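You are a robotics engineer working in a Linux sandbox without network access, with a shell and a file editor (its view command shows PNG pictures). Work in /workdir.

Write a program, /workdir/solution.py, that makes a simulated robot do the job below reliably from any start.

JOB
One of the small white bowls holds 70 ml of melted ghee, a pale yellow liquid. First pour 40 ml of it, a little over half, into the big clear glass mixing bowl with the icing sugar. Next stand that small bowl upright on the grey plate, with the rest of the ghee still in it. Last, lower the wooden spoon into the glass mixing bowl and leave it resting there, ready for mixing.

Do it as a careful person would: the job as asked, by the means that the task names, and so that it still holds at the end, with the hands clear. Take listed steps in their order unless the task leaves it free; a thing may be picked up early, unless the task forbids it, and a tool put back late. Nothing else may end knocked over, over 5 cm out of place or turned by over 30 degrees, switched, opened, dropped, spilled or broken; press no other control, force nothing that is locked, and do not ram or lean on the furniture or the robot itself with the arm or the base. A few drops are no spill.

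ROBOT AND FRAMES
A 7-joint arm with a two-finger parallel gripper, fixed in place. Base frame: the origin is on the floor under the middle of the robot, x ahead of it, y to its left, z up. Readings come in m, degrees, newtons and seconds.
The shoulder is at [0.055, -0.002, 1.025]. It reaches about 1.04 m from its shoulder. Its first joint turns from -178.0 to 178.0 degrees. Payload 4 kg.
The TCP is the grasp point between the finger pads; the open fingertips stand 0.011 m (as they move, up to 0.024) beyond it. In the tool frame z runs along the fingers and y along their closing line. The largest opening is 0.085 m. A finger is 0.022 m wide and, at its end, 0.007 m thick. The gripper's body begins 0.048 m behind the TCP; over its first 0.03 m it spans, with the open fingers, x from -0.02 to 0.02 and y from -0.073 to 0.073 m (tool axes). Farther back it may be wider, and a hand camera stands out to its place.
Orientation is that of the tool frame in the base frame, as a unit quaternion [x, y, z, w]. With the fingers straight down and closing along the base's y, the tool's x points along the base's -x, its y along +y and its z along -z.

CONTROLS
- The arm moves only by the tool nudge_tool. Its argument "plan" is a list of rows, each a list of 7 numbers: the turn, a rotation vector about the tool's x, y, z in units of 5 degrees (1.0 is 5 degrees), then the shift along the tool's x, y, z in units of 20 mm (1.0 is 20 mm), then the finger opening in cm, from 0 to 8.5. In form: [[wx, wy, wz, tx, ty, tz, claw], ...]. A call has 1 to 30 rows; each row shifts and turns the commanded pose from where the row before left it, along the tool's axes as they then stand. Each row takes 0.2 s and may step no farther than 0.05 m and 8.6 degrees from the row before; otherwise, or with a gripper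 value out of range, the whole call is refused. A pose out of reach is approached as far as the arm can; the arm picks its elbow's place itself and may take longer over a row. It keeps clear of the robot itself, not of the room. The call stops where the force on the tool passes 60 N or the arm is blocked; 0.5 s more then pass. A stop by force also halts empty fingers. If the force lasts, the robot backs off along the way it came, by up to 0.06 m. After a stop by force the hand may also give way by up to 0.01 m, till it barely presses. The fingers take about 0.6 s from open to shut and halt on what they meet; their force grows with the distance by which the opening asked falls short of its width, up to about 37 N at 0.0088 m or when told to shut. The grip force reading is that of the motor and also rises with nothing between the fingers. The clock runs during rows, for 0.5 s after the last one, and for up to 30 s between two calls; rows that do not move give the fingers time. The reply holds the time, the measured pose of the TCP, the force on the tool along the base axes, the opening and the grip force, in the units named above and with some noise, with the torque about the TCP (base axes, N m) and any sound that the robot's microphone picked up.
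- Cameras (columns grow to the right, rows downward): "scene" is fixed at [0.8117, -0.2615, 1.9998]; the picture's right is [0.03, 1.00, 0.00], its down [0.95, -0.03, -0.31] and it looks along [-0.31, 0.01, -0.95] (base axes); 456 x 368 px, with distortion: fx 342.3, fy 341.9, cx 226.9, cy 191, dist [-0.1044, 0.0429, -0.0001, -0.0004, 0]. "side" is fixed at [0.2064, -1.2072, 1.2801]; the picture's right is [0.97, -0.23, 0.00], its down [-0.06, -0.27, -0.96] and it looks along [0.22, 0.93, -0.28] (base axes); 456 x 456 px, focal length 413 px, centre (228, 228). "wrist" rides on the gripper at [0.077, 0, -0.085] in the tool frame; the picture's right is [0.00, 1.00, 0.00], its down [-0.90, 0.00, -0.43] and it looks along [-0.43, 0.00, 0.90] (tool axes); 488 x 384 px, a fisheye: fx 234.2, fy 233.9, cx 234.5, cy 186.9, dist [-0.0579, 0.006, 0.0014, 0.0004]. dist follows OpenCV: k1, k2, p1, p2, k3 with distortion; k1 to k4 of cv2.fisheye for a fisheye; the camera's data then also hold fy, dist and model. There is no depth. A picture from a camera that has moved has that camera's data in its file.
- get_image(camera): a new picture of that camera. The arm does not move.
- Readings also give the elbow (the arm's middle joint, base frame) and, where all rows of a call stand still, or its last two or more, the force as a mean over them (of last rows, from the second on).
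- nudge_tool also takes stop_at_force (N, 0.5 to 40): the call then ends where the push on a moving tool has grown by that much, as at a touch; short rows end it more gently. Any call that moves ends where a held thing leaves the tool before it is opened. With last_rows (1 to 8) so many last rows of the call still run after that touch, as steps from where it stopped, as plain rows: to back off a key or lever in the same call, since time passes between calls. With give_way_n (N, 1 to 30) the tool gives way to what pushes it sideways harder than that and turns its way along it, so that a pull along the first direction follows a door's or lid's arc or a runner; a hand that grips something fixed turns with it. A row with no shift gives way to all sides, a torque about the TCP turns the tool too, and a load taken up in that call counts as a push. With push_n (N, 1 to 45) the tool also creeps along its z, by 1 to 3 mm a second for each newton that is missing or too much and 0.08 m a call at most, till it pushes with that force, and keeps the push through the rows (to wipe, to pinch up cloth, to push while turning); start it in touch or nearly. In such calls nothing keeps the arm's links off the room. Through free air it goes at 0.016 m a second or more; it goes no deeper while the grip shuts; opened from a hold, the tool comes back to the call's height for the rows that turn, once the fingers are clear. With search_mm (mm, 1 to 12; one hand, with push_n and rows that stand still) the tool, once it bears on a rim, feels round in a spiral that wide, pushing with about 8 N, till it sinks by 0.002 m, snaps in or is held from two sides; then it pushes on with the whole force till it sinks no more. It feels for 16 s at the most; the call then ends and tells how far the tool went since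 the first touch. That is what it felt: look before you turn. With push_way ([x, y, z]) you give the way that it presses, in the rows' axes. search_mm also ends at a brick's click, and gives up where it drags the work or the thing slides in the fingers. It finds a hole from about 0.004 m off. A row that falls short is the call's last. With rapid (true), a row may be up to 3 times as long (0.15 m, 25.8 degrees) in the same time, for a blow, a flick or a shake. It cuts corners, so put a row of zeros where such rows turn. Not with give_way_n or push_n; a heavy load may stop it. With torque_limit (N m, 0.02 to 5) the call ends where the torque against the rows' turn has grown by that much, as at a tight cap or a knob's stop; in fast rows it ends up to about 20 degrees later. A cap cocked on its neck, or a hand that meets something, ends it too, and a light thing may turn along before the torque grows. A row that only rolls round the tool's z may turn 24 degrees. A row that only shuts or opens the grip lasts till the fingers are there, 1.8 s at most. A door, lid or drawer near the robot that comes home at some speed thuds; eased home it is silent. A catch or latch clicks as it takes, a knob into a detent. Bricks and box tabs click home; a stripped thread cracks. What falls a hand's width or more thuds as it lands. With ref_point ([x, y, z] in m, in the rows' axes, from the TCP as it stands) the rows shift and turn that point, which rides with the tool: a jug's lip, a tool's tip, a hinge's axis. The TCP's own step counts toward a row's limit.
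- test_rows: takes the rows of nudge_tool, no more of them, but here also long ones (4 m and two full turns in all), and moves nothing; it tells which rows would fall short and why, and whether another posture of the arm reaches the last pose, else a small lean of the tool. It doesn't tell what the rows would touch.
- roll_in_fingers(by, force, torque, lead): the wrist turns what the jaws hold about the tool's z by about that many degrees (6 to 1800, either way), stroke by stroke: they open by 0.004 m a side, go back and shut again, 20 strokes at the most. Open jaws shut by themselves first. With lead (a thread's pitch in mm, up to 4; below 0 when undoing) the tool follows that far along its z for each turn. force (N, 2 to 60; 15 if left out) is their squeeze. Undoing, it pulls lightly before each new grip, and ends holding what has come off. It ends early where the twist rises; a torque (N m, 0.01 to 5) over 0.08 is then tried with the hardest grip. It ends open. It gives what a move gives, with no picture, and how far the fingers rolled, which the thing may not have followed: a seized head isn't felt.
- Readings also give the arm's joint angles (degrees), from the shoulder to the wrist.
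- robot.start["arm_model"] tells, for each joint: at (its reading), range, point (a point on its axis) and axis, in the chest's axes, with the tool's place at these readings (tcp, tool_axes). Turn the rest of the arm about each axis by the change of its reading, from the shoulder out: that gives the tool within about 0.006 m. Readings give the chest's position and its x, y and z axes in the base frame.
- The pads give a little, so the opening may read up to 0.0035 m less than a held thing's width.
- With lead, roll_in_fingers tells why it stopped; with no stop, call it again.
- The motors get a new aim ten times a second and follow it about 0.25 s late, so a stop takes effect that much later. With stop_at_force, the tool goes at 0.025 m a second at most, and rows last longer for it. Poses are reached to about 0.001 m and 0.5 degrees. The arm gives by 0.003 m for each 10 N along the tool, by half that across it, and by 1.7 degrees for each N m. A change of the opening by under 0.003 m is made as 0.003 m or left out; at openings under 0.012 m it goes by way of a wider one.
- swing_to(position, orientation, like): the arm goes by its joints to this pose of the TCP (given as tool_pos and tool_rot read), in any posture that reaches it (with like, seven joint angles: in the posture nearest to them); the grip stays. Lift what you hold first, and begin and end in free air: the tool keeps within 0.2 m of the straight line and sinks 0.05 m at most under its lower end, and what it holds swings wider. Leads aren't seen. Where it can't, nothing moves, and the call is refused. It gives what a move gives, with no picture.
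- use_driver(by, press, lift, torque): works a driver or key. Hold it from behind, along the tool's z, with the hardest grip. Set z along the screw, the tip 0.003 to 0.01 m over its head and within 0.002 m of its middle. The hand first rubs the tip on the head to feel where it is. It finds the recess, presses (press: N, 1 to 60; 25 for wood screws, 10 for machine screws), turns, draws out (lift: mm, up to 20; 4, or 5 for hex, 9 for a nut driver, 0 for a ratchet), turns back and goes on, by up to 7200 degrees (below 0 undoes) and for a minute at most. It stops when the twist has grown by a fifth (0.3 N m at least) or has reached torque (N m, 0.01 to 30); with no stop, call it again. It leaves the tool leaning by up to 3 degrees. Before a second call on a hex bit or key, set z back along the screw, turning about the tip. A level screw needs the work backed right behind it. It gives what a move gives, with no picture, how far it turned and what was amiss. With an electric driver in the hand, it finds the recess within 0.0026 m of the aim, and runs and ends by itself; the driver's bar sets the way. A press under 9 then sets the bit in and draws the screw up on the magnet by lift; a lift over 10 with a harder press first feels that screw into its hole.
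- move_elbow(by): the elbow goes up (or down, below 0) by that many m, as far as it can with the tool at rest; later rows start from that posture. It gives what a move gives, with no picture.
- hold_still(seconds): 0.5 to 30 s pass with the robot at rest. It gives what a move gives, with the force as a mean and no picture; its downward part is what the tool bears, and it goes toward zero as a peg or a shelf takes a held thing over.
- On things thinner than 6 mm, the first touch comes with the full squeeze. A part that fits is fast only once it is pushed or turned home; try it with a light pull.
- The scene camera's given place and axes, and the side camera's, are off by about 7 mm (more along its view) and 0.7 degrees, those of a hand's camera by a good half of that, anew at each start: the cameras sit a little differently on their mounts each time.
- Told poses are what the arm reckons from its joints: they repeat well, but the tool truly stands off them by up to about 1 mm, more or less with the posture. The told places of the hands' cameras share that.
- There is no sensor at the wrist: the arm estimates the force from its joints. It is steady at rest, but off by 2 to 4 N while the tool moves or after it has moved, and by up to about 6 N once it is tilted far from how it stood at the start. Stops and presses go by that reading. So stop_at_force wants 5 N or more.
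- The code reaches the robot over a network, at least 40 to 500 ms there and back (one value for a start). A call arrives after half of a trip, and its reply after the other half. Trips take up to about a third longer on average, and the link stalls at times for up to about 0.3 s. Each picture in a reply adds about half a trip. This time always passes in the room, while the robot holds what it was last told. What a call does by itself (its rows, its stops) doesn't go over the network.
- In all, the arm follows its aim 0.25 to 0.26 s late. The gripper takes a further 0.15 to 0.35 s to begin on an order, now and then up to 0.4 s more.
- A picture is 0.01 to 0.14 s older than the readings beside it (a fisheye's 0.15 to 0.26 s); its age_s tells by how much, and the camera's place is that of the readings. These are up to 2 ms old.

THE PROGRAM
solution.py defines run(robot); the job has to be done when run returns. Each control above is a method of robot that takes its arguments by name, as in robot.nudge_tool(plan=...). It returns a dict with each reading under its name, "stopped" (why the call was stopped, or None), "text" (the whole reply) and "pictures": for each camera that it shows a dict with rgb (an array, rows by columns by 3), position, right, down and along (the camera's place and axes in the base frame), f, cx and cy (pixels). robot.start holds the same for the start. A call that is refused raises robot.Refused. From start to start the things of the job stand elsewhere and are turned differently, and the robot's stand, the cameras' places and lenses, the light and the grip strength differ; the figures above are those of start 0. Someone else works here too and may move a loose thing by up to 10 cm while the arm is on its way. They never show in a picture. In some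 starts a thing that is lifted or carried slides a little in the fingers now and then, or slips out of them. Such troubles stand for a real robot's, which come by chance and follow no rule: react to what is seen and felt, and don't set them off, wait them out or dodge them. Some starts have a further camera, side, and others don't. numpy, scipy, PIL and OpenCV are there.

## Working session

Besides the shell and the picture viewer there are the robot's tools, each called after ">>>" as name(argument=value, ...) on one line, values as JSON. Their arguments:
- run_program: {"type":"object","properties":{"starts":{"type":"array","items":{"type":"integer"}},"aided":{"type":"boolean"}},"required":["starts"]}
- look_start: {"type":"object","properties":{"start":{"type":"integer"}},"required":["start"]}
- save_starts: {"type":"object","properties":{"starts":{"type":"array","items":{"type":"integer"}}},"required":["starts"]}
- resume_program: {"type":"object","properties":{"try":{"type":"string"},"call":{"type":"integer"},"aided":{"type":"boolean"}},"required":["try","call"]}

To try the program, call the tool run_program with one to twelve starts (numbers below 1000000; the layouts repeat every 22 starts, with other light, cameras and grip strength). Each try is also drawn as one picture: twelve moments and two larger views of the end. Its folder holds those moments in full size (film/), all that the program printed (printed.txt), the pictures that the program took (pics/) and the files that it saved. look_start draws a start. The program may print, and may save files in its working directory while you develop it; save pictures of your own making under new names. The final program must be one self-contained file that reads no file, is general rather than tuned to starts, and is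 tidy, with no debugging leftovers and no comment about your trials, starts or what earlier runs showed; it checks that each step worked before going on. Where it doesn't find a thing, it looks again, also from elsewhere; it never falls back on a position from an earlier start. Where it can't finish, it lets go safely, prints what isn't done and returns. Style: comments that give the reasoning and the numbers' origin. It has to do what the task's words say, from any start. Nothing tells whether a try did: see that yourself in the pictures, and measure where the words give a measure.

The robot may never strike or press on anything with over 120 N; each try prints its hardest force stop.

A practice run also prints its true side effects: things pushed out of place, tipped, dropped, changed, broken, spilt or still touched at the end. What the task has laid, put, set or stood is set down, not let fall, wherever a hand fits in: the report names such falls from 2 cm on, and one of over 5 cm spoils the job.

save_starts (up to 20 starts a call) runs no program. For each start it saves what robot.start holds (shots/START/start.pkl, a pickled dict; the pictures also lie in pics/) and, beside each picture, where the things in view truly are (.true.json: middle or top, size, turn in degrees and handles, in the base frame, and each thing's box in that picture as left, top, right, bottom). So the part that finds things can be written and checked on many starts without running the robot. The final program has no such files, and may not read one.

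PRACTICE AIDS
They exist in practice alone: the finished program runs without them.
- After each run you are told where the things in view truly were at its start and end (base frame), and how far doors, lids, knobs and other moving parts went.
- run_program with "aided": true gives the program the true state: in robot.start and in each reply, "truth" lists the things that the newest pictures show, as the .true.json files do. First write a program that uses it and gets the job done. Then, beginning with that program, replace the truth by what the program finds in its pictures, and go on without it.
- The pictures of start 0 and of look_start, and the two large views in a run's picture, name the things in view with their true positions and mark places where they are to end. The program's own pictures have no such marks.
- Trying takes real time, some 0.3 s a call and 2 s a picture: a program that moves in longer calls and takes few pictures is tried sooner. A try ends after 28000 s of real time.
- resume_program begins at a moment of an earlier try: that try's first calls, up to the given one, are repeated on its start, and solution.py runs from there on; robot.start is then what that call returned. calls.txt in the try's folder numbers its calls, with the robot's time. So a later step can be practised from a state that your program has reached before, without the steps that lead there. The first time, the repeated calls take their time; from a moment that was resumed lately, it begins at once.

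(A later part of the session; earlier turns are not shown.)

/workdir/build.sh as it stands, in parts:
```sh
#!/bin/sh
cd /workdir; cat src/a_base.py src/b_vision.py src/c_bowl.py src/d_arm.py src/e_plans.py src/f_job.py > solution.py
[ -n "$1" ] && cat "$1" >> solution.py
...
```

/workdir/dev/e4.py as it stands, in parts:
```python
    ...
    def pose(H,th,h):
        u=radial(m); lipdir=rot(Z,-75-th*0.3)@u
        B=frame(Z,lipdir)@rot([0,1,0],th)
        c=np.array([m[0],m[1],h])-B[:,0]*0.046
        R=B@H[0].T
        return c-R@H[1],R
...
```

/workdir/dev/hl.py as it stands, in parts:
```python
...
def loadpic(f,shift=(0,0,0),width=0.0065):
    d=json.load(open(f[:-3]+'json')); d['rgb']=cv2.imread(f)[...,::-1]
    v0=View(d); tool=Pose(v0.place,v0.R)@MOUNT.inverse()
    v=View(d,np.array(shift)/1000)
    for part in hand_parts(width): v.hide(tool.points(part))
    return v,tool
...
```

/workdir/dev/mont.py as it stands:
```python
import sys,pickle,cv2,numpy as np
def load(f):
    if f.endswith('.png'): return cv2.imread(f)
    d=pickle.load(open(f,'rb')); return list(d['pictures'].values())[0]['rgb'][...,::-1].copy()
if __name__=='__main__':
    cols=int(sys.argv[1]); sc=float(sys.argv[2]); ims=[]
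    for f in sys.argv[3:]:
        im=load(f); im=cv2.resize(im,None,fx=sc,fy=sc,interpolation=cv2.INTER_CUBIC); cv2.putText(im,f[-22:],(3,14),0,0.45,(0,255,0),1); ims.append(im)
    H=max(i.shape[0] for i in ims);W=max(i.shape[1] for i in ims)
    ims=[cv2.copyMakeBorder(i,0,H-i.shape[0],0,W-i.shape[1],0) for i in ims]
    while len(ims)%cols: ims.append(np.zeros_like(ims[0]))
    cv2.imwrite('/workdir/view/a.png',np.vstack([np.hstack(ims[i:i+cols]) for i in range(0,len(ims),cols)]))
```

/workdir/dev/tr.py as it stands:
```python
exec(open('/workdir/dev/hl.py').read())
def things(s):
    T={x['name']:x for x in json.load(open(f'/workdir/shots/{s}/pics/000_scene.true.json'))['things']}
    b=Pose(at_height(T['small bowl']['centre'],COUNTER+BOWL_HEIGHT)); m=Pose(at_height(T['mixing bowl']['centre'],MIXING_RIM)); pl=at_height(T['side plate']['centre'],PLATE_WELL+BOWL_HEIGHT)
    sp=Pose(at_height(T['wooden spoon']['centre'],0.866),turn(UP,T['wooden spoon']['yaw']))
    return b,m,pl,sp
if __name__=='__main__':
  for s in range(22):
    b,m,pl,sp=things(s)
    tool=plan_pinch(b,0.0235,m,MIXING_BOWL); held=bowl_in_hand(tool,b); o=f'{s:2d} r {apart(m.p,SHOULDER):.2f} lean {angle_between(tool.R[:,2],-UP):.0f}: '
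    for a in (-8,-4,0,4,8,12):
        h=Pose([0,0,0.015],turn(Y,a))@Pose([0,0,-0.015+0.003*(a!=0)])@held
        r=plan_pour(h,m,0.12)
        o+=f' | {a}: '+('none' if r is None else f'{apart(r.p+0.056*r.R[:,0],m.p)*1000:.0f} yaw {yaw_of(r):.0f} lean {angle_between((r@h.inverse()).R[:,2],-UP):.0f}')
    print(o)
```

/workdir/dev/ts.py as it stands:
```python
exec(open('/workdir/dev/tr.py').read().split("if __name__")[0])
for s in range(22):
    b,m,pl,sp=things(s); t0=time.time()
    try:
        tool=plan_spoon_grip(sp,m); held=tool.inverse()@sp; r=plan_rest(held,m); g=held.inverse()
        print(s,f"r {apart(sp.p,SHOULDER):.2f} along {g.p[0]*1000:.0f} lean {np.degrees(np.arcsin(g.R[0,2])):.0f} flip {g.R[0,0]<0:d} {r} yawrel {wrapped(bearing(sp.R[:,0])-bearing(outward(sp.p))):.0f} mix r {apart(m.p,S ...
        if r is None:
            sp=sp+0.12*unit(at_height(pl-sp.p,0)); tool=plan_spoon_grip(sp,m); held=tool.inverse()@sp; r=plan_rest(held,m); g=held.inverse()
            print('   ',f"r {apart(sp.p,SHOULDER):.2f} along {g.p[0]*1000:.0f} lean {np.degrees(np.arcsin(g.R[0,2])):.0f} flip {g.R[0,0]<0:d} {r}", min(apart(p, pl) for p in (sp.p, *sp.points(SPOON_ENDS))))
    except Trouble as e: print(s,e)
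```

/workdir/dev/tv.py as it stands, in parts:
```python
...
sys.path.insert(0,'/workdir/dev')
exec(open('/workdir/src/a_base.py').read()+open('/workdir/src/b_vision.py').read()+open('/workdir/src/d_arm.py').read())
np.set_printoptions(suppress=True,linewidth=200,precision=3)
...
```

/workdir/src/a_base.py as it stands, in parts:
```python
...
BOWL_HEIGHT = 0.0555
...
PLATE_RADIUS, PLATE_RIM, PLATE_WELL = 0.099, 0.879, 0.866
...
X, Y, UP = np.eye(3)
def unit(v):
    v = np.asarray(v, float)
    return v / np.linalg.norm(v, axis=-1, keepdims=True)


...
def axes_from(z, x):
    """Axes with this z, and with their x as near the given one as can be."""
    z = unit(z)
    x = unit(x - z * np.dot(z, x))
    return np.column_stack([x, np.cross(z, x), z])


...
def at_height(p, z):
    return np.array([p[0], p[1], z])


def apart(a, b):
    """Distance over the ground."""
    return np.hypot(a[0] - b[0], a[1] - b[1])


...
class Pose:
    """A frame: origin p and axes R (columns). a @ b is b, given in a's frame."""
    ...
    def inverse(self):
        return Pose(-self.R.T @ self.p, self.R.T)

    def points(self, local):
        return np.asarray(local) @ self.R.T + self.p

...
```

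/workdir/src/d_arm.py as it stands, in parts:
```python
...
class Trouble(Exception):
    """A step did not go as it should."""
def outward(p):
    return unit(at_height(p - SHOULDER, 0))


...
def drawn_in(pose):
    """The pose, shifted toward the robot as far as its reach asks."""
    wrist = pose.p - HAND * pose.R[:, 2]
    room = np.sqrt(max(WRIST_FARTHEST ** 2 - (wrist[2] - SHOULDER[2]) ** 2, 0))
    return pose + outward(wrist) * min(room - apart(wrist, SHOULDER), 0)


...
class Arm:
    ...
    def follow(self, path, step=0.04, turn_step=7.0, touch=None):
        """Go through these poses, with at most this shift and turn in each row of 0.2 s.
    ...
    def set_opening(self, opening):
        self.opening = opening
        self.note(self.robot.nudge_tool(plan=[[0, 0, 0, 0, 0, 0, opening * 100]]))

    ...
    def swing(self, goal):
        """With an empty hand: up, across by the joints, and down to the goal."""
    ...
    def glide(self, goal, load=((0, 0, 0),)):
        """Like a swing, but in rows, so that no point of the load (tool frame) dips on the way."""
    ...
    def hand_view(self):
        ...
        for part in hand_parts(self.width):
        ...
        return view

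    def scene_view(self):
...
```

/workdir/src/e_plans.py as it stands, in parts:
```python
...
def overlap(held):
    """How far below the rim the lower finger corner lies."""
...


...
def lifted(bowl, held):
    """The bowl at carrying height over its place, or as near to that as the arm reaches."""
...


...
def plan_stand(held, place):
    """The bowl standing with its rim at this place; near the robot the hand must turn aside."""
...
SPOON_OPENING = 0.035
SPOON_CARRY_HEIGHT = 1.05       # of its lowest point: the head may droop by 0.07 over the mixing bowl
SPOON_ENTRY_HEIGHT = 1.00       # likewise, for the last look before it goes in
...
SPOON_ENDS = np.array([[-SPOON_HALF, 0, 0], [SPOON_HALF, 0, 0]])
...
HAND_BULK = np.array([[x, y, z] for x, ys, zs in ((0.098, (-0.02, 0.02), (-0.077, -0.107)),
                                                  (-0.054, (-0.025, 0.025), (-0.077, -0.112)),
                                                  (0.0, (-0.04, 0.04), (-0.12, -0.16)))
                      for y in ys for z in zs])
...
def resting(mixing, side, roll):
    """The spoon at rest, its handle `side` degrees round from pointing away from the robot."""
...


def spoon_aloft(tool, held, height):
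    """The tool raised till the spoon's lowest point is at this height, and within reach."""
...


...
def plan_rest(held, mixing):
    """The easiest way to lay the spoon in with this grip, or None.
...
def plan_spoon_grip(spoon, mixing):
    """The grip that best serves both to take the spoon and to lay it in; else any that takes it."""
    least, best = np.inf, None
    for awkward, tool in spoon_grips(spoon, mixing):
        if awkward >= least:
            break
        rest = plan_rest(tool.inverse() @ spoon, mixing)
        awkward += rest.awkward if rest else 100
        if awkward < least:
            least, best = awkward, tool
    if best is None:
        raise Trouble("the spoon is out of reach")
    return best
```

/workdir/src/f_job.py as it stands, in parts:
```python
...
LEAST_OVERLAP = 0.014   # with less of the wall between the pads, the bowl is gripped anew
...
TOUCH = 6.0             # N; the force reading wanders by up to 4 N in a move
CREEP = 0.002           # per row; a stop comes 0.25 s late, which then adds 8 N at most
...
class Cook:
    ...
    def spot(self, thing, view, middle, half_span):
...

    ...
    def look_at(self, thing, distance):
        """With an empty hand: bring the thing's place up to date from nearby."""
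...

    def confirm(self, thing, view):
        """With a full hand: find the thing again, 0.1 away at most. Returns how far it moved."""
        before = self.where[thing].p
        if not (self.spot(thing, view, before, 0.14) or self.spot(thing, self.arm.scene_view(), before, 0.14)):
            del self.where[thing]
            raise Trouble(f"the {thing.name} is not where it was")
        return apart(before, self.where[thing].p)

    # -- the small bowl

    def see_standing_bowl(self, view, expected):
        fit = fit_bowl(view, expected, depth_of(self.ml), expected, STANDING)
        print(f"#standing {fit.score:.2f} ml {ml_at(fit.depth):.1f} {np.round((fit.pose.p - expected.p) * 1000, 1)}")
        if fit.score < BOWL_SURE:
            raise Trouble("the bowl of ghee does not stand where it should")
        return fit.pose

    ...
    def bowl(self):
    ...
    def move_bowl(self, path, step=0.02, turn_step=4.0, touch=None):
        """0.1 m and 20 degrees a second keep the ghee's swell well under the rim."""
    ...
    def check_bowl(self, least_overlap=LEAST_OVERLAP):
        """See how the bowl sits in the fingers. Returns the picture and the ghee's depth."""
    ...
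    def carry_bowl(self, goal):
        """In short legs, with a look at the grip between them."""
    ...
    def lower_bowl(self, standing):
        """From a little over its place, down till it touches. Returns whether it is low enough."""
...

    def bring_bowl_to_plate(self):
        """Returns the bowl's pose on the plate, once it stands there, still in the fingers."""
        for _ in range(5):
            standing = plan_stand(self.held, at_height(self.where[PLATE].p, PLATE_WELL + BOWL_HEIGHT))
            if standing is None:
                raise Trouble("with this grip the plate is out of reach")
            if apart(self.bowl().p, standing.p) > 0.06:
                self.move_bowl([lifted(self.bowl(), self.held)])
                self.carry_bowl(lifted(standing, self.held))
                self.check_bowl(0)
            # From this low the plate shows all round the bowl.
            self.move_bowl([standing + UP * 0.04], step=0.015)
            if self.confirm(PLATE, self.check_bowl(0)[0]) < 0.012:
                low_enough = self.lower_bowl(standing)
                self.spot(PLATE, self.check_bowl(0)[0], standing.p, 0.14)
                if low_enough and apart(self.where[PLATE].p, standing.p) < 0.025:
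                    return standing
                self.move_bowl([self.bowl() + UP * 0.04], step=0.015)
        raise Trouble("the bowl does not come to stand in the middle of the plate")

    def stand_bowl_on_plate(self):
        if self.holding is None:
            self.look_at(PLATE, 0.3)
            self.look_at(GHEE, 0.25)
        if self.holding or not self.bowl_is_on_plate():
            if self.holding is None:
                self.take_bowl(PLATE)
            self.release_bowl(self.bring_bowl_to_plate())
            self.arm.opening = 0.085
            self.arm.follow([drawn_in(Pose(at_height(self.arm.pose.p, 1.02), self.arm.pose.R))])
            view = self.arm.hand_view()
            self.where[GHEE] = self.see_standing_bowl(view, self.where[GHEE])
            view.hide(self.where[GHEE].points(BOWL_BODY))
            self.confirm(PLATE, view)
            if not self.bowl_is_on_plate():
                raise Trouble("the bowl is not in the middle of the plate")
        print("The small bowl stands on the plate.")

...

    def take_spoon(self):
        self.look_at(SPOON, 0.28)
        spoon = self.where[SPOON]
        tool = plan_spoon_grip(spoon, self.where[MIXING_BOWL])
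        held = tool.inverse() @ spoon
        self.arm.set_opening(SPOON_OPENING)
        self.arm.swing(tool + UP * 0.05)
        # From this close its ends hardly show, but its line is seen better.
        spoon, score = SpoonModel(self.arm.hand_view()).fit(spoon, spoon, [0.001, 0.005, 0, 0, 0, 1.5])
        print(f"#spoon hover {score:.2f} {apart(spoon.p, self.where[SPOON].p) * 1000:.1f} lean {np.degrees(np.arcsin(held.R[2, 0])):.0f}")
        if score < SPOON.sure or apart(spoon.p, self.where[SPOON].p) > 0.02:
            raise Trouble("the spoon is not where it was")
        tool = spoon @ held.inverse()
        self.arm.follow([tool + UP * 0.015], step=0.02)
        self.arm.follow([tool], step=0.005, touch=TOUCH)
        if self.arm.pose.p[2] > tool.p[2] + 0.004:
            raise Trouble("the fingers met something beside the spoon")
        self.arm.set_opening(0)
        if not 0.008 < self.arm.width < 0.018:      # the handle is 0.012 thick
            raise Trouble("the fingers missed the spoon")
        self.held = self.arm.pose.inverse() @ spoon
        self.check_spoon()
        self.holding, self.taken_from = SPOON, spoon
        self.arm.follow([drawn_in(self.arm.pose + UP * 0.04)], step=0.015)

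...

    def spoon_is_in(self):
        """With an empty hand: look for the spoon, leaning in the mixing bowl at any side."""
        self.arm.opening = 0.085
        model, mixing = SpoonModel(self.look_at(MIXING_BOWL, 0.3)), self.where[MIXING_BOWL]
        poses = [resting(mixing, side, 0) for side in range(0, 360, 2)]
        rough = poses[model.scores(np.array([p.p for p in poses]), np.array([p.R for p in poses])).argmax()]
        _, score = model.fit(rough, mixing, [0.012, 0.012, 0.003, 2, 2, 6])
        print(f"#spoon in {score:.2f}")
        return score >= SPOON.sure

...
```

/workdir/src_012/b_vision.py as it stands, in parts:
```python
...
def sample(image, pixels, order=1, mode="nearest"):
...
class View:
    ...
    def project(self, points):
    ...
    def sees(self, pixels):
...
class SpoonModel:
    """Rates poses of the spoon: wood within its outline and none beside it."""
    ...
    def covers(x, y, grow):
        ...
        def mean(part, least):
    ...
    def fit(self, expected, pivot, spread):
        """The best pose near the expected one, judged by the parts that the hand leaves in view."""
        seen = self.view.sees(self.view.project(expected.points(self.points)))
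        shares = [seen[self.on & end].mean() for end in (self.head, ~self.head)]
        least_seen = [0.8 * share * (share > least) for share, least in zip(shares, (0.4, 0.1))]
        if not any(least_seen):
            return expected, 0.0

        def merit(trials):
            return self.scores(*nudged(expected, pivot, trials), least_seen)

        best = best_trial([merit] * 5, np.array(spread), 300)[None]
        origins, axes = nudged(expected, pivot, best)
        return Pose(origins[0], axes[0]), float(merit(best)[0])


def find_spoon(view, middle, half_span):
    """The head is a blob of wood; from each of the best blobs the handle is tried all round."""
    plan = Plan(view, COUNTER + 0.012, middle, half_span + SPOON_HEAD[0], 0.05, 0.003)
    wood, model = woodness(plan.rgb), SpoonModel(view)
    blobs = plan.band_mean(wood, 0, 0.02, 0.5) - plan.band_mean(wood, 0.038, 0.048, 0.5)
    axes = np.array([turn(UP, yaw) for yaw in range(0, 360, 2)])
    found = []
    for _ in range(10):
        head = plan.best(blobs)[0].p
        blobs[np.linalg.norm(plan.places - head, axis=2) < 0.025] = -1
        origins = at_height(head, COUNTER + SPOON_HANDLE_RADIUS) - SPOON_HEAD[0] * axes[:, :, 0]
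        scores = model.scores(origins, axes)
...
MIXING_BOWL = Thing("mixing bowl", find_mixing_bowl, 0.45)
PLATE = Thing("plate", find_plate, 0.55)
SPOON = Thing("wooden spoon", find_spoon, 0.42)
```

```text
#spot wooden spoon 0.64 [313.  78.]
#spot wooden spoon 0.77 [315.  80.]
#spoon hover 0.64 1.3 lean -5
#spoon held 0.78 [ -8.   2. -12.] [-0. 20. -0.] w 0.0121
#spoon held 0.80 [ -1.   1. -13.] [ 0. 20.  0.] w 0.0121
#spot mixing bowl 0.65 [846.  -4.]
#spoon down True [0. 0. 3.]
#spot mixing bowl 0.62 [850.  -8.]
#spoon in 0.71
The spoon rests in the mixing bowl.

start 20: the program ran to its end; ended at 270 s after 122 calls; force stops 0; side effects: none; picture: runs/014_start20/film.png
truly, at the start (base frame, m): small bowl middle [0.323, -0.774, 0.888], turned 125.0 degrees; mixing bowl middle [0.048, -0.802, 0.919], turned 169.0 degrees; side plate middle [0.393, -0.31, 0.87], turned -169.0 degrees; wooden spoon middle [0.112, -0.231, 0.868], turned -153.0 degrees; spatula middle [-0.185, -0.53, 0.864], turned -98.0 degrees; teaspoon middle [-0.245, -0.54, 0.867], turned -95.0 degrees; place mat middle [0.084, -0.66, 0.861], its own corners [[0.251, -0.42, 0.862], [-0.082, -0.42, 0.862], [-0.082, -0.9, 0.862], [0.251, -0.9, 0.862]], 100% lying open
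truly, at the end (base frame, m): small bowl middle [0.396, -0.309, 0.894], turned 144.0 degrees; mixing bowl middle [0.048, -0.802, 0.919], turned 169.0 degrees; side plate middle [0.393, -0.31, 0.87], turned -169.0 degrees; wooden spoon middle [0.088, -0.823, 0.945], turned 148.0 degrees; place mat middle [0.084, -0.66, 0.861], its own corners [[0.251, -0.42, 0.862], [-0.082, -0.42, 0.862], [-0.082, -0.9, 0.862], [0.251, -0.9, 0.862]], 100% lying open; pinch bowl middle [0.289, -0.563, 0.881], turned -180.0 degrees; spatula middle [-0.185, -0.53, 0.864], turned -98.0 degrees; fluted ramekin middle [0.32, -0.637, 0.879], turned 180.0 degrees
truly, parts that move: kitchen scale tare button slides from 0 (shut) to 2 (open) mm: -0 at the start, -0 to -0 on the way, -0 at the end; dial turns from 0 (shut) to 355 (open) degrees: 0 at the start, 0 to 0 on the way, 0 at the end
9647)]
#standing 0.98 ml 69.7 [ 0.8 -1.4 -1.6]
#standing 0.96 ml 67.6 [ 0.1 -2.3 -2.9]
#bowl overlap 22.1 tilt 1.1 ml 68.5 score 0.99 w 0.0068 [-2.8 43.2 14.1]
#bowl overlap 21.9 tilt 0.3 ml 70.0 score 1.00 w 0.0068 [-3.2 43.2 14.1]
#bowl overlap 21.8 tilt 0.0 ml 68.9 score 1.00 w 0.0068 [-3.1 43.2 14.3]
#bowl overlap 22.8 tilt 0.3 ml 68.0 score 1.00 w 0.0068 [-2.2 43.2 13.7]
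#bowl overlap 21.6 tilt 0.3 ml 68.9 score 1.00 w 0.0068 [-2.4 43.2 15. ]
#spot mixing bowl 0.68 [  50. -804.]
#bowl overlap 21.7 tilt 0.2 ml 36.0 score 0.99 w 0.0068 [-2.3 43.2 14.9]
#tilt 48.0 aim 37.2 after 37.3 misread 0.3 keep 30.5
#bowl overlap 21.7 tilt 0.5 ml 36.0 score 1.00 w 0.0068 [-2.3 43.2 14.9]
#spot mixing bowl 0.67 [  46. -808.]
#bowl overlap 22.0 tilt 0.8 ml 30.9 score 1.00 w 0.0068 [-1.9 43.2 14.8]
#tilt 50.8 aim 30.5 after 32.2 misread 0.3 keep 30.5
Poured about 38 ml of ghee; 32 ml are left.
#bowl overlap 22.4 tilt 0.7 ml 29.6 score 1.00 w 0.0068 [-2.1 43.2 14.2]
#bowl overlap 22.1 tilt 0.3 ml 32.3 score 0.98 w 0.0068 [-2.6 43.2 14.2]
#bowl overlap 22.6 tilt 0.2 ml 33.1 score 0.98 w 0.0068 [-2.5 43.2 13.8]
#bowl overlap 22.4 tilt 0.4 ml 31.9 score 0.99 w 0.0068 [-3.  43.2 13.6]
#bowl overlap 22.9 tilt 0.9 ml 31.1 score 0.98 w 0.0068 [-2.7 43.2 13.3]
#spot plate 0.99 [ 398. -312.]
#set down True gap -0.7
#bowl overlap 23.2 tilt 0.4 ml 31.2 score 0.99 w 0.0068 [-2.5 43.2 12.9]
#spot plate 1.00 [ 394. -312.]
#standing 0.98 ml 33.6 [ 0.7 -1.  -0. ]
#spot plate 0.99 [ 390. -308.]
The small bowl stands on the plate.
#spot mixing bowl 0.63 [  50. -796.]
#spoon in 0.01
#spot wooden spoon 0.65 [ 109. -231.]
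#spot wooden spoon 0.77 [ 116. -229.]
#spoon hover 0.00 0.1 lean 40
Could not yet lay the spoon into the mixing bowl: the spoon is not where it was.
#spot mixing bowl 0.66 [  50. -796.]
#spoon in 0.01
#spot wooden spoon 0.77 [  57. -217.]
#spoon hover 0.68 2.3 lean -15
#spoon held 0.73 [ 1. -2. -2.] [0. 5. 0.] w 0.0116
#spoon held 0.90 [-68.   2.   3.] [ -0. -11.  -0.] w 0.0116
Could not yet lay the spoon into the mixing bowl: the spoon sits badly in the fingers.
#spoon down True [-1.  1.  1.]
#spot mixing bowl 0.67 [  50. -796.]
#spoon in 0.01
#spot wooden spoon 0.77 [  55. -215.]
#spoon hover 0.79 1.9 lean -15
#spoon held 0.81 [-3. -2. -0.] [-0.  1.  0.] w 0.0116
#spoon held 0.83 [-5. -0.  1.] [-0.  8.  0.] w 0.0112
#spot mixing bowl 0.48 [  46. -796.]
#spoon down True [ 0. -1.  8.]
#spot mixing bowl 0.67 [  50. -796.]
#spoon in 0.79
The spoon rests in the mixing bowl.

start 5: the program ran to its end; ended at 229 s after 128 calls; force stops 0; side effects: none; picture: runs/014_start5/film.png
truly, at the start (base frame, m): small bowl middle [0.81, 0.21, 0.888], turned 173.0 degrees; mixing bowl middle [0.854, -0.129, 0.919], turned -97.0 degrees; side plate middle [0.309, 0.208, 0.87], turned -154.0 degrees; wooden spoon middle [0.249, -0.354, 0.868], turned 76.0 degrees; spatula middle [0.58, -0.335, 0.864], turned -8.0 degrees
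truly, at the end (base frame, m): small bowl middle [0.309, 0.215, 0.894], turned 158.0 degrees; mixing bowl middle [0.854, -0.129, 0.919], turned -97.0 degrees; side plate middle [0.309, 0.208, 0.87], turned -154.0 degrees; wooden spoon middle [0.83, -0.089, 0.944], turned -70.0 degrees; place mat middle [0.71, -0.066, 0.861], its own corners [[0.47, 0.101, 0.862], [0.47, -0.232, 0.862], [0.95, -0.232, 0.862], [0.95, 0.101, 0.862]], 100% lying open; pinch bowl middle [0.613, 0.139, 0.881], turned -90.0 degrees; spatula middle [0.58, -0.335, 0.864], turned -8.0 degrees; fluted ramekin middle [0.687, 0.17, 0.879], turned -90.0 degrees
truly, parts that move: kitchen scale tare button slides from 0 (shut) to 2 (open) mm: -0 at the start, -0 to -0 on the way, -0 at the end; utensil drawer slides from 0 (shut) to 340 (open) mm: 0 at the start, 0 to 0 on the way, 0 at the end; dial turns from 0 (shut) to 355 (open) degrees: 0 at the start, 0 to 0 on the way, 0 at the end; linen drawer slides from 0 (shut) to 340 (open) mm: 0 at the start, 0 to 0 on the way, 0 at the end
.2 19.7]
#spot mixing bowl 0.75 [ 858. -132.]
Could not yet pour 40 ml of ghee into the mixing bowl: with this grip the mixing bowl is out of reach.
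#set down True gap -1.2
#spot bowl of ghee 0.93 [808. 205.]
#examine shift [-4.79112111 -0.02533775  0.99499147] ml [np.float64(69.37831833205081), np.float64(70.95568692040979)]
#standing 0.99 ml 69.5 [ 1.3 -0.2 -1.1]
#standing 0.94 ml 69.8 [ 0.1  1.3 -1.4]
#bowl overlap 21.5 tilt 0.6 ml 72.3 score 0.99 w 0.0063 [-1.8 43.2 15.6]
#bowl overlap 20.1 tilt 2.1 ml 68.9 score 1.00 w 0.0063 [-2.  43.2 17. ]
#bowl overlap 19.6 tilt 0.4 ml 69.7 score 1.00 w 0.0063 [-2.4 43.2 17.3]
#bowl overlap 20.4 tilt 0.9 ml 65.9 score 1.00 w 0.0063 [-1.8 43.2 16.7]
#bowl overlap 19.0 tilt 1.5 ml 68.5 score 1.00 w 0.0063 [-1.6 43.2 18.7]
#spot mixing bowl 0.66 [ 858. -132.]
#bowl overlap 18.5 tilt 0.3 ml 36.4 score 1.00 w 0.0063 [-1.7 43.2 19.2]
#tilt 48.1 aim 37.1 after 37.8 misread 0.4 keep 30.5
#bowl overlap 18.8 tilt 0.2 ml 36.6 score 1.00 w 0.0063 [-1.5 43.2 19. ]
#spot mixing bowl 0.68 [ 858. -132.]
#bowl overlap 19.2 tilt 0.5 ml 31.5 score 0.99 w 0.0063 [-1.5 43.2 18.4]
#tilt 51.1 aim 30.5 after 32.7 misread 0.3 keep 30.5
#bowl overlap 17.6 tilt 1.3 ml 31.4 score 1.00 w 0.0061 [-1.4 43.2 20.4]
#spot mixing bowl 0.63 [ 858. -132.]
#bowl overlap 17.4 tilt 0.3 ml 28.1 score 1.00 w 0.0061 [-1.7 43.2 20.3]
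#tilt 52.0 aim 30.5 after 29.3 misread 0.3 keep 30.5
Poured about 41 ml of ghee; 29 ml are left.
#bowl overlap 18.4 tilt 0.3 ml 24.7 score 1.00 w 0.0061 [-0.8 43.2 19.8]
#bowl overlap 18.3 tilt 1.1 ml 24.5 score 1.00 w 0.0061 [-1.5 43.2 19.4]
#bowl overlap 19.1 tilt 0.3 ml 24.2 score 1.00 w 0.0061 [-0.9 43.2 18.7]
#bowl overlap 19.1 tilt 0.6 ml 28.4 score 1.00 w 0.0061 [-1.1 43.2 18.6]
#bowl overlap 19.4 tilt 0.3 ml 27.3 score 1.00 w 0.0061 [-1.3 43.2 18.1]
#spot plate 0.92 [314. 212.]
#set down True gap 0.9
#bowl overlap 19.2 tilt 0.1 ml 28.2 score 1.00 w 0.0063 [-1.  43.2 18.6]
#spot plate 1.00 [310. 208.]
#standing 0.99 ml 29.3 [ 0.1 -1.5  0.1]
#spot plate 0.99 [310. 208.]
The small bowl stands on the plate.
#spot mixing bowl 0.70 [ 850. -128.]
#spoon in 0.01
#spot wooden spoon 0.49 [ 246. -349.]
#spot wooden spoon 0.66 [ 248. -357.]
#spoon hover 0.70 0.8 lean 10
#spoon held 0.54 [ 3. -1. -4.] [ 0.  6. -0.] w 0.012
#spoon held 0.81 [ -9.  -0. -11.] [-0. 17. -0.] w 0.0115
#spot mixing bowl 0.68 [ 846. -140.]
#spoon down True [-0.  2.  6.]
#spot mixing bowl 0.66 [ 850. -128.]
#spoon in 0.80
The spoon rests in the mixing bowl.
```

```bash
cd /workdir; ls runs/014_start9/pics | grep png | tail -14 | tr '\n' ' '; ls runs/014_start9/film; F=$(ls runs/014_start9/pics/*_wrist.png | tail -11); python3 dev/mont.py 3 1 $(echo $F | cut -d' ' -f1-3,6-11)
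```

```text
041_wrist.png 050_wrist.png 054_wrist.png 056_wrist.png 059_wrist.png 061_wrist.png 065_wrist.png 069_wrist.png 074_wrist.png 077_wrist.png 084_wrist.png 088_wrist.png 097_wrist.png 105_wrist.png 00_0s.png
01_18s.png
02_30s.png
03_41s.png
04_55s.png
05_69s.png
06_88s.png
07_100s.png
08_114s.png
09_132s.png
10_149s.png
11_164s.png
```

View /workdir/view/a.png

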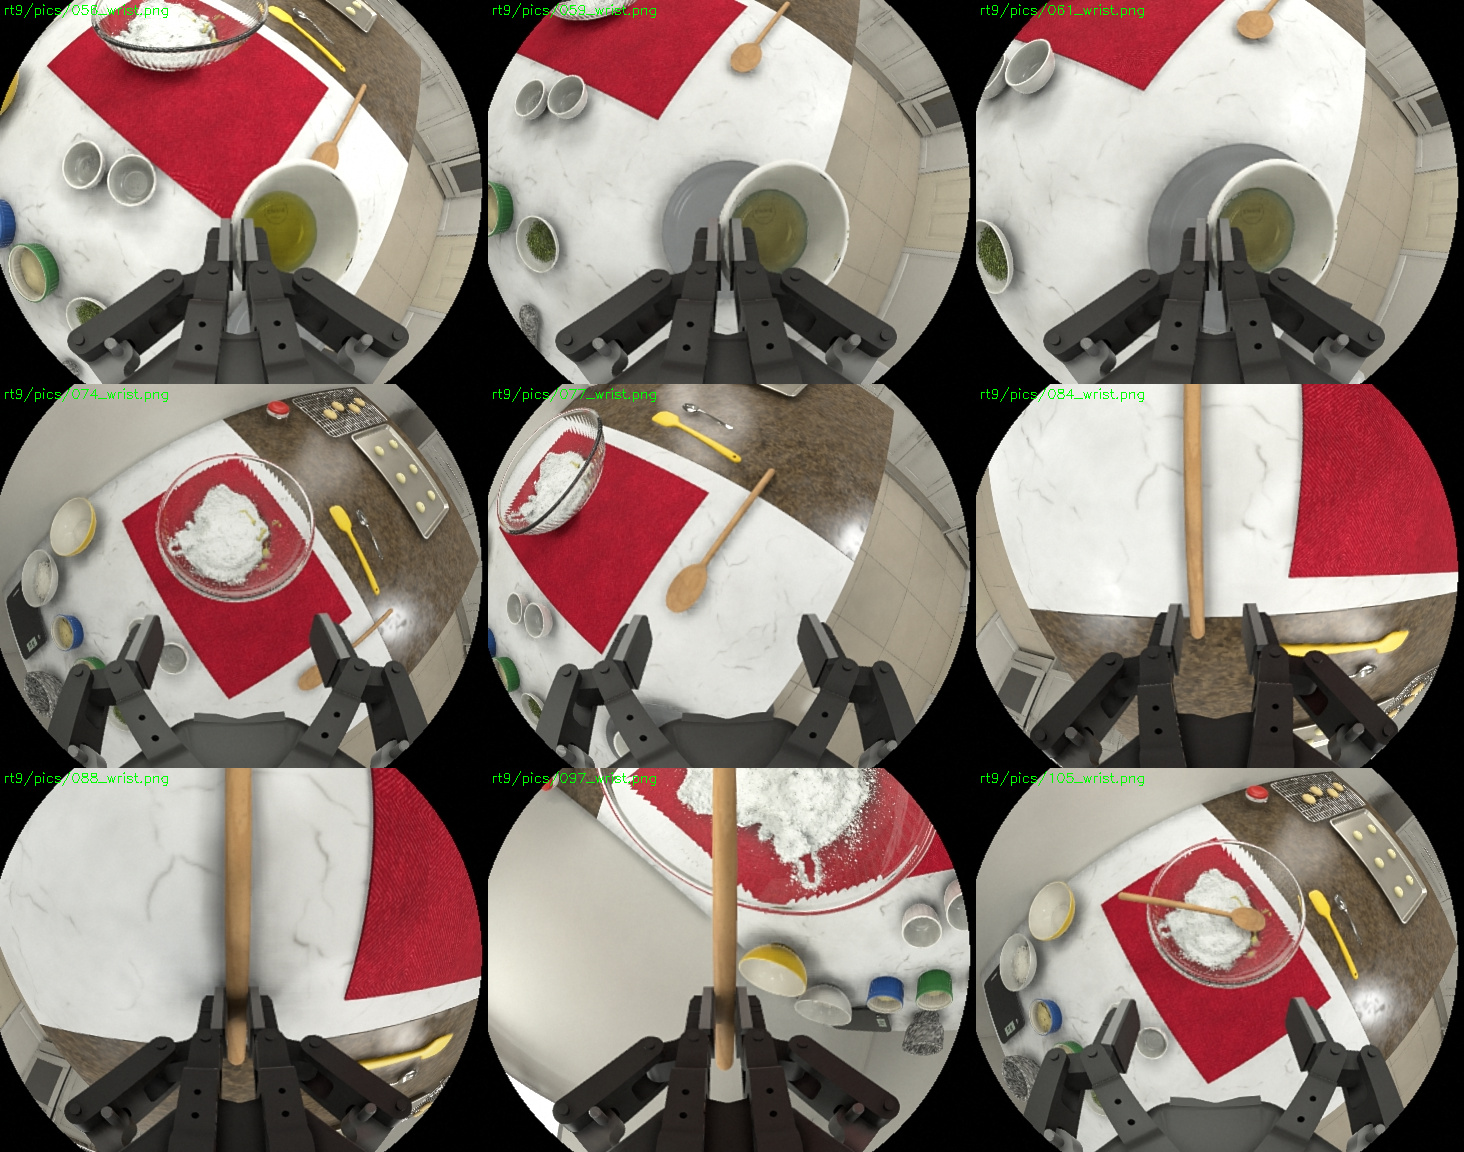

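```bash
cd /workdir; python3 - <<'E'
def sub(f,a,b):
    s=open(f).read(); assert s.count(a)==1,(f,a,s.count(a)); open(f,'w').write(s.replace(a,b))
B,P,J='src/b_vision.py','src/e_plans.py','src/f_job.py'
sub(B,'''        return Pose(origins[0], axes[0]), float(merit(best)[0])

''','''        return Pose(origins[0], axes[0]), float(merit(best)[0])

    def shift_along(self, pose):
        """How far the spoon lies ahead of this pose, told by its neck or its tail if either shows."""
        x, y = np.mgrid[-0.27:0.27:0.003, -0.021:0.022:0.003].reshape(2, -1)
        pixels = self.view.project(pose.points(np.column_stack([x, y, 0 * x])))
        wood, seen = sample(self.wood, pixels), self.view.sees(pixels)
        # Each point votes by its side of the line between the woodiest and the rest.
        votes = np.sign(wood - np.percentile(wood[seen], [40, 95]).mean()) * seen
        shifts = np.arange(-0.12, 0.121, 0.003)
        # A shift must be borne out by one point in five along the handle.
        return max(shifts, key=lambda s: votes[self.covers(x - s, y, 0)].sum() - abs(s) / 0.003 * 0.8)

''')
E
cat > dev/tu.py <<'E'
exec(open('/workdir/dev/tr.py').read().split("if __name__")[0])
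# hover / closed pictures: tool z < 0.945 and near the spoon
import os
for d in sorted(glob.glob('/workdir/runs/01[234]_start*')):
    txt=open(d+'/printed.txt').read(); m=re.findall(r'#examine shift \[(.*?)\]',txt)
    sh=[float(a) for a in m[-1].split()]; s=int(d.split('start')[1]); b,mx,pl,sp0=things(s); o=''
    for f in sorted(glob.glob(d+'/pics/*_wrist.png')):
        v,t=loadpic(f,sh,0.035)
        if t.p[2]>0.945 or apart(t.p,sp0.p)>0.25 or apart(t.p,pl)<0.1: continue
        closed=t.p[2]<0.895
        if 0.895<t.p[2]<0.930: continue
        v,t=loadpic(f,sh,0.012 if closed else 0.035)
        # expected pose from the tool: handle through the pads
        x=unit(at_height(np.cross(t.R[:,1],UP),0)); x*=np.sign(x@sp0.R[:,0]); c=t.p+0.016*t.R[:,2]
        along=min((-0.075,-0.055,-0.035,-0.015,0.005),key=lambda a:abs((c-a*x-sp0.p)@x)) if apart(c,sp0.p)<0.085 else -0.035
        e=Pose(at_height(c-along*x,0.866),axes_from(UP,x))
        M=SpoonModel(v); p,sc=M.fit(e,e,[0.001,0.005,0,0,0,1.5])
        o+=f" | {os.path.basename(f)[:3]}{'c' if closed else 'h'} {sc:.2f} {M.shift_along(p)*1000:.0f} ({(sp0.p-e.p)@x*1000:.0f})"
    print(os.path.basename(d),o,flush=True)
E
python3 dev/tu.py
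```

```text
012_start10  | 083h 0.76 -9 (3)
012_start12  | 084h 0.67 15 (1)
012_start13  | 111h 0.65 -9 (6) | 138h 0.54 18 (10)
012_start14  | 121h 0.63 -9 (1) | 140h 0.70 12 (-2)
012_start17  | 087h 0.57 -12 (-1)
012_start19  | 110h 0.58 6 (1) | 129h 0.52 21 (26)
012_start20  | 115h 0.77 3 (2)
012_start4 
012_start5  | 113h 0.69 -9 (2) | 130h 0.66 -12 (47) | 148h 0.66 -9 (50) | 165h 0.65 -12 (53) | 184h 0.67 -9 (61) | 200h 0.65 -9 (61)
012_start6  | 080h 0.59 -12 (0)
012_start7  | 132h 0.60 6 (4)
012_start8  | 086h 0.56 -9 (4)
013_start12  | 023h 0.70 -12 (1) | 025h 0.70 -9 (1) | 054h 0.70 -9 (3) | 056h 0.70 -9 (3) | 084h 0.69 -9 (3) | 086h 0.69 -9 (4) | 113h 0.00 120 (4) | 115h 0.00 120 (4) | 133h 0.64 -30 (7) | 135h 0.64 -30 (7)
013_start19  | 021h 0.23 -42 (1) | 023h 0.09 -90 (1) | 047h 0.65 0 (85) | 049h 0.65 0 (84) | 077h 0.67 3 (87) | 079h 0.67 3 (87) | 107h 0.67 3 (89) | 109h 0.67 3 (89) | 136h 0.67 3 (89) | 138h 0.68 6 (89)
013_start5  | 019h 0.69 -9 (2) | 021h 0.69 -9 (2) | 047h 0.68 -12 (1) | 049h 0.68 -9 (1) | 075h 0.70 -9 (1) | 077h 0.69 -9 (1) | 102h 0.69 -9 (-1) | 104h 0.69 -9 (-1) | 128h 0.68 -12 (-1) | 130h 0.68 -12 (-1)
014_start0  | 097h 0.65 -9 (1) | 102c 0.67 -12 (0)
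014_start1  | 087h 0.76 -12 (1) | 091c 0.71 -9 (3)
014_start11  | 089h 0.73 -12 (-3) | 093c 0.65 -15 (-2)
014_start15  | 090h 0.56 3 (3) | 094c 0.58 0 (3) | 113h 0.64 -9 (-84) | 117c 0.71 -9 (-83) | 140h 0.63 -9 (-83) | 145c 0.71 -9 (-82) | 167h 0.64 -6 (-83) | 171c 0.71 -12 (-83) | 192h 0.64 -9 (-83) | 197c 0.71 -9 (-83) | 218h 0.64 -9 (-84) | 222c 0.71 -9 (-83) | 243h 0.64 -9 (-83) | 248c 0.71 -9 (-83) | 264h 0.81 -6 (-161) | 268c 0.69 -6 (-158)
014_start16  | 088h 0.62 6 (1) | 092c 0.56 -9 (0)
014_start18  | 083h 0.80 -6 (7) | 088c 0.69 -9 (6)
014_start2  | 084h 0.76 6 (3) | 088c 0.73 9 (3)
014_start20  | 087h 0.00 -120 (3) | 103h 0.65 15 (-23) | 108c 0.68 9 (-26) | 135h 0.78 -6 (-46) | 140c 0.79 -9 (-47)
014_start21  | 088h 0.76 6 (2) | 092c 0.72 6 (2)
014_start4  | 089h 0.64 -6 (6) | 094c 0.68 -9 (3)
014_start5  | 137h 0.69 -9 (1) | 141c 0.52 -9 (4)
014_start9  | 084h 0.54 45 (3) | 088c 0.71 6 (3)
```

```bash
cd /workdir; python3 - <<'E'
def sub(f,a,b):
    s=open(f).read(); assert s.count(a)==1,(f,a,s.count(a)); open(f,'w').write(s.replace(a,b))
B,P,J='src/b_vision.py','src/e_plans.py','src/f_job.py'
sub(P,'''    least, best = np.inf, None
''','''    least, best = np.inf, None
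    farther = mixing + 0.008 * outward(mixing.p)        # two sightings may differ by that
''')
sub(P,"rest = plan_rest(tool.inverse() @ spoon, mixing)","rest = plan_rest(tool.inverse() @ spoon, farther)")
s=open(J).read()
a=s.index("    def confirm"); b=s.index("    # -- the small bowl")
s=s[:a]+'''    def glimpse(self, thing, view):
        """With a full hand: look for the thing near its last place, for it is moved by 0.1 at most."""
        before = self.where[thing].p
        return self.spot(thing, view, before, 0.14) or self.spot(thing, self.arm.scene_view(), before, 0.14)

    def confirm(self, thing, view):
        if not self.glimpse(thing, view):
            del self.where[thing]
            raise Trouble(f"the {thing.name} is not where it was")

'''+s[b:]
a=s.index("    def bring_bowl_to_plate"); b=s.index("    def stand_bowl_on_plate")
s=s[:a]+'''    def bring_bowl_to_plate(self):
        """Returns the bowl's pose on the plate, once it stands there, still in the fingers."""
        if overlap(self.held) < LEAST_OVERLAP + 0.003:      # the way is long, and a new grip can be deeper now
            raise Trouble("the bowl has slid too far for the way to the plate")
        for _ in range(5):
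            standing = plan_stand(self.held, at_height(self.where[PLATE].p, PLATE_WELL + BOWL_HEIGHT))
            if standing is None:
                raise Trouble("with this grip the plate is out of reach")
            if apart(self.bowl().p, standing.p) > 0.06:
                self.move_bowl([lifted(self.bowl(), self.held)])
                self.carry_bowl(lifted(standing, self.held))
                self.check_bowl(0)
            # From this low the plate shows round the bowl.
            self.move_bowl([standing + UP * 0.04], step=0.015)
            self.confirm(PLATE, self.check_bowl(0)[0])
            if apart(self.where[PLATE].p, standing.p) < 0.012:
                standing.p[:2] = self.where[PLATE].p[:2]
                low_enough = self.lower_bowl(standing)
                self.spot(PLATE, self.check_bowl(0)[0], standing.p, 0.14)
                if low_enough and apart(self.where[PLATE].p, standing.p) < 0.02:
                    return standing
                self.move_bowl([self.bowl() + UP * 0.04], step=0.015)
        raise Trouble("the bowl does not come to stand in the middle of the plate")

'''+s[b:]
a=s.index("    def take_spoon"); b=s.index("    def spoon_is_in")
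s=s[:a]+'''    def see_lying_spoon(self, expected):
        """From just above it: the spoon's line is seen well, its ends only roughly."""
        model = SpoonModel(self.arm.hand_view())
        spoon, score = model.fit(expected, expected, [0.001, 0.005, 0, 0, 0, 1.5])
        print(f"#spoon lying {score:.2f} {apart(spoon.p, expected.p) * 1000:.1f} along {model.shift_along(spoon) * 1000:.0f}")
        if score < 0.35 or apart(spoon.p, expected.p) > 0.02 or abs(model.shift_along(spoon)) > 0.025:
            raise Trouble("the spoon is not where it was")
        return spoon

    def take_spoon(self):
        self.look_at(SPOON, 0.28)
        spoon = self.where[SPOON]
        held = plan_spoon_grip(spoon, self.where[MIXING_BOWL]).inverse() @ spoon
        self.arm.set_opening(SPOON_OPENING)
        self.arm.swing(spoon @ held.inverse() + UP * 0.05)
        spoon = self.see_lying_spoon(spoon)
        tool = spoon @ held.inverse()
        self.arm.follow([tool + UP * 0.02], step=0.02)
        self.arm.follow([tool], step=CREEP, touch=TOUCH)
        if self.arm.pose.p[2] > tool.p[2] + 0.004:
            raise Trouble("the fingers met something beside the spoon")
        self.see_lying_spoon(spoon)
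        self.arm.set_opening(0)
        if not 0.008 < self.arm.width < 0.018:      # the handle is 0.012 thick
            raise Trouble("the fingers missed the spoon")
        self.holding, self.held, self.taken_from = SPOON, held, spoon
        self.arm.follow([drawn_in(tool + UP * 0.04)], step=0.015)

    def carry_spoon(self, spoon):
        """Up, and across till it is over this pose."""
        start, goal = (spoon_aloft(tool, self.held, SPOON_CARRY_HEIGHT)
                       for tool in (self.arm.pose, spoon @ self.held.inverse()))
        self.arm.follow([start], step=0.025)
        self.arm.glide(goal, np.vstack([self.held.points(SPOON_ENDS), HAND_BULK]))

    def set_spoon_down(self, spoon):
        """Down till it bears. An end that touches first gives way, by turning in the fingers."""
        tool = spoon @ self.held.inverse()
        self.arm.follow([drawn_in(tool + UP * 0.02)], step=0.005, touch=TOUCH)
        if self.arm.pose.p[2] > tool.p[2] + 0.025:
            raise Trouble("something is in the way under the spoon")
        touched = self.arm.follow([drawn_in(tool + UP * -0.015)], step=CREEP, touch=TOUCH)
        print(f"#spoon down {touched} {np.round((self.arm.pose.p - tool.p) * 1000)} lean {np.degrees(np.arcsin(self.held.R[2, 0])):.0f}")
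        self.arm.set_opening(SPOON_OPENING)
        self.holding = None
        self.arm.follow([self.arm.pose + self.arm.pose.R[:, 2] * -0.03], step=0.015)

    def fetch_spoon_nearer(self):
        """Lay it up to 0.15 toward the plate: between two things on the worktop there is worktop."""
        plate, spoon = self.where[PLATE].p, self.taken_from
        room = min(apart(p, plate) for p in (spoon.p, *spoon.points(SPOON_ENDS))) - PLATE_RADIUS - 0.04
        if room < 0.02:
            raise Trouble("no grip brings the spoon into the mixing bowl")
        nearer = spoon + min(room, 0.15) * unit(at_height(plate - spoon.p, 0))
        self.arm.follow([drawn_in(nearer @ self.held.inverse() + UP * 0.04)], step=0.015)
        self.where[SPOON] = self.taken_from = nearer
        self.set_spoon_down(nearer)

    def bring_spoon_to_mixing_bowl(self):
        """Returns the pose in which it will rest, once it hangs over that."""
        for _ in range(4):
            mixing = self.where[MIXING_BOWL]
            rest = plan_rest(self.held, mixing)
            if rest is None:
                raise Trouble("with this grip the mixing bowl is out of reach")
            spoon = resting(mixing, rest.side, rest.roll)
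            self.carry_spoon(spoon)
            self.arm.follow([spoon_aloft(spoon @ self.held.inverse(), self.held, SPOON_ENTRY_HEIGHT)], step=0.025)
            if self.arm.width < 0.006:
                raise Trouble("the spoon slipped out of the fingers")
            # Only a piece of the rim shows from here, so a small difference means nothing.
            self.glimpse(MIXING_BOWL, self.arm.hand_view())
            if apart(self.where[MIXING_BOWL].p, mixing.p) < 0.025:
                return spoon
        raise Trouble("the spoon does not come to rest over the mixing bowl")

'''+s[b:]
open(J,'w').write(s)
E
grep -n "confirm(" src/f_job.py; ./build.sh; python3 dev/ts.py | cut -c1-150
```

```text
80:    def confirm(self, thing, view):
221:            self.confirm(MIXING_BOWL, view)
268:            self.confirm(PLATE, self.check_bowl(0)[0])
291:            self.confirm(PLATE, view)
0 r 0.54 along -38 lean 10 flip 0 Rest(awkward=0.44753086419753085, side=120, roll=10) yawrel -7 mix r 0.66 0.1s
1 r 0.62 along -34 lean -5 flip 0 Rest(awkward=3.25, side=90, roll=30) yawrel -141 mix r 0.83 0.5s
2 r 0.58 along -45 lean 40 flip 0 Rest(awkward=0.0, side=180, roll=0) yawrel -73 mix r 0.78 0.3s
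3 r 0.21 along -31 lean -15 flip 0 Rest(awkward=0.7322530864197532, side=105, roll=10) yawrel -19 mix r 0.62 0.0s
4 r 0.27 along -34 lean -5 flip 0 Rest(awkward=2.732253086419753, side=105, roll=30) yawrel -41 mix r 0.79 0.3s
5 r 0.40 along -39 lean 15 flip 0 Rest(awkward=2.447530864197531, side=120, roll=30) yawrel 138 mix r 0.80 0.4s
6 r 0.70 along -12 lean -10 flip 0 Rest(awkward=2.0, side=90, roll=20) yawrel 144 mix r 0.74 0.2s
7 r 0.28 along -44 lean 35 flip 0 Rest(awkward=0.0, side=180, roll=0) yawrel -82 mix r 0.75 0.1s
8 r 0.65 along -34 lean -5 flip 0 Rest(awkward=2.732253086419753, side=105, roll=30) yawrel 163 mix r 0.80 0.3s
9 r 0.64 along -35 lean 0 flip 0 Rest(awkward=3.25, side=90, roll=30) yawrel 146 mix r 0.83 0.4s
10 r 0.26 along -36 lean 5 flip 0 Rest(awkward=1.1975308641975309, side=120, roll=20) yawrel -157 mix r 0.71 0.1s
11 r 0.43 along -31 lean -15 flip 0 Rest(awkward=0.7322530864197532, side=105, roll=10) yawrel 167 mix r 0.68 0.0s
12 r 0.59 along -36 lean 5 flip 0 Rest(awkward=5.0, side=90, roll=40) yawrel 123 mix r 0.88 1.1s
13 r 0.72 along -31 lean -15 flip 0 Rest(awkward=2.852623456790124, side=75, roll=20) yawrel 163 mix r 0.80 0.3s
14 r 0.64 along -35 lean 0 flip 0 Rest(awkward=2.732253086419753, side=105, roll=30) yawrel 147 mix r 0.80 0.3s
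15 r 0.76 along -5 lean -40 flip 1 None yawrel 120 mix r 0.88 0.1s
    r 0.65 along -16 lean 5 flip 0 Rest(awkward=5.0, side=90, roll=40) 0.21100803052932438
16 r 0.69 along -44 lean 35 flip 0 Rest(awkward=0.0, side=180, roll=0) yawrel -45 mix r 0.75 0.1s
17 r 0.71 along -12 lean -10 flip 0 Rest(awkward=5.410493827160494, side=60, roll=30) yawrel 161 mix r 0.88 0.6s
18 r 0.25 along -14 lean -5 flip 0 Rest(awkward=0.7322530864197532, side=105, roll=10) yawrel 46 mix r 0.61 0.0s
19 r 0.65 along -45 lean 40 flip 0 Rest(awkward=1.0007716049382716, side=165, roll=20) yawrel -21 mix r 0.82 0.4s
20 r 0.24 along -65 lean 40 flip 0 Rest(awkward=0.0, side=180, roll=0) yawrel -76 mix r 0.80 0.1s
21 r 0.61 along -64 lean 35 flip 0 Rest(awkward=0.0, side=180, roll=0) yawrel -68 mix r 0.76 0.2s
```

```bash
cd /workdir; cat > build.sh <<'E'
#!/bin/sh
# ./build.sh [extra.py]: development build (debug lines go to a file); FINAL=1 strips them.
cd /workdir
cat src/a_base.py src/b_vision.py src/c_bowl.py src/d_arm.py src/e_plans.py src/f_job.py > /tmp/all.py
if [ -n "$FINAL" ]; then
  grep -v 'print(f"#' /tmp/all.py | sed 's/touched = //' > solution.py
else
  sed 's/print(f"#/_dbg(f"#/' /tmp/all.py > solution.py
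  cat >> solution.py <<'P'


import builtins as _b
def _dbg(s):
    with open("debug.txt", "a") as f:
        f.write(s + "\n")
def print(*a):
    _b.print(*a); _dbg(" ".join(map(str, a)))
P
fi
[ -n "$1" ] && cat "$1" >> solution.py
python3 -c "import ast;ast.parse(open('solution.py').read())"
E
./build.sh
```

```text
(no output)
```

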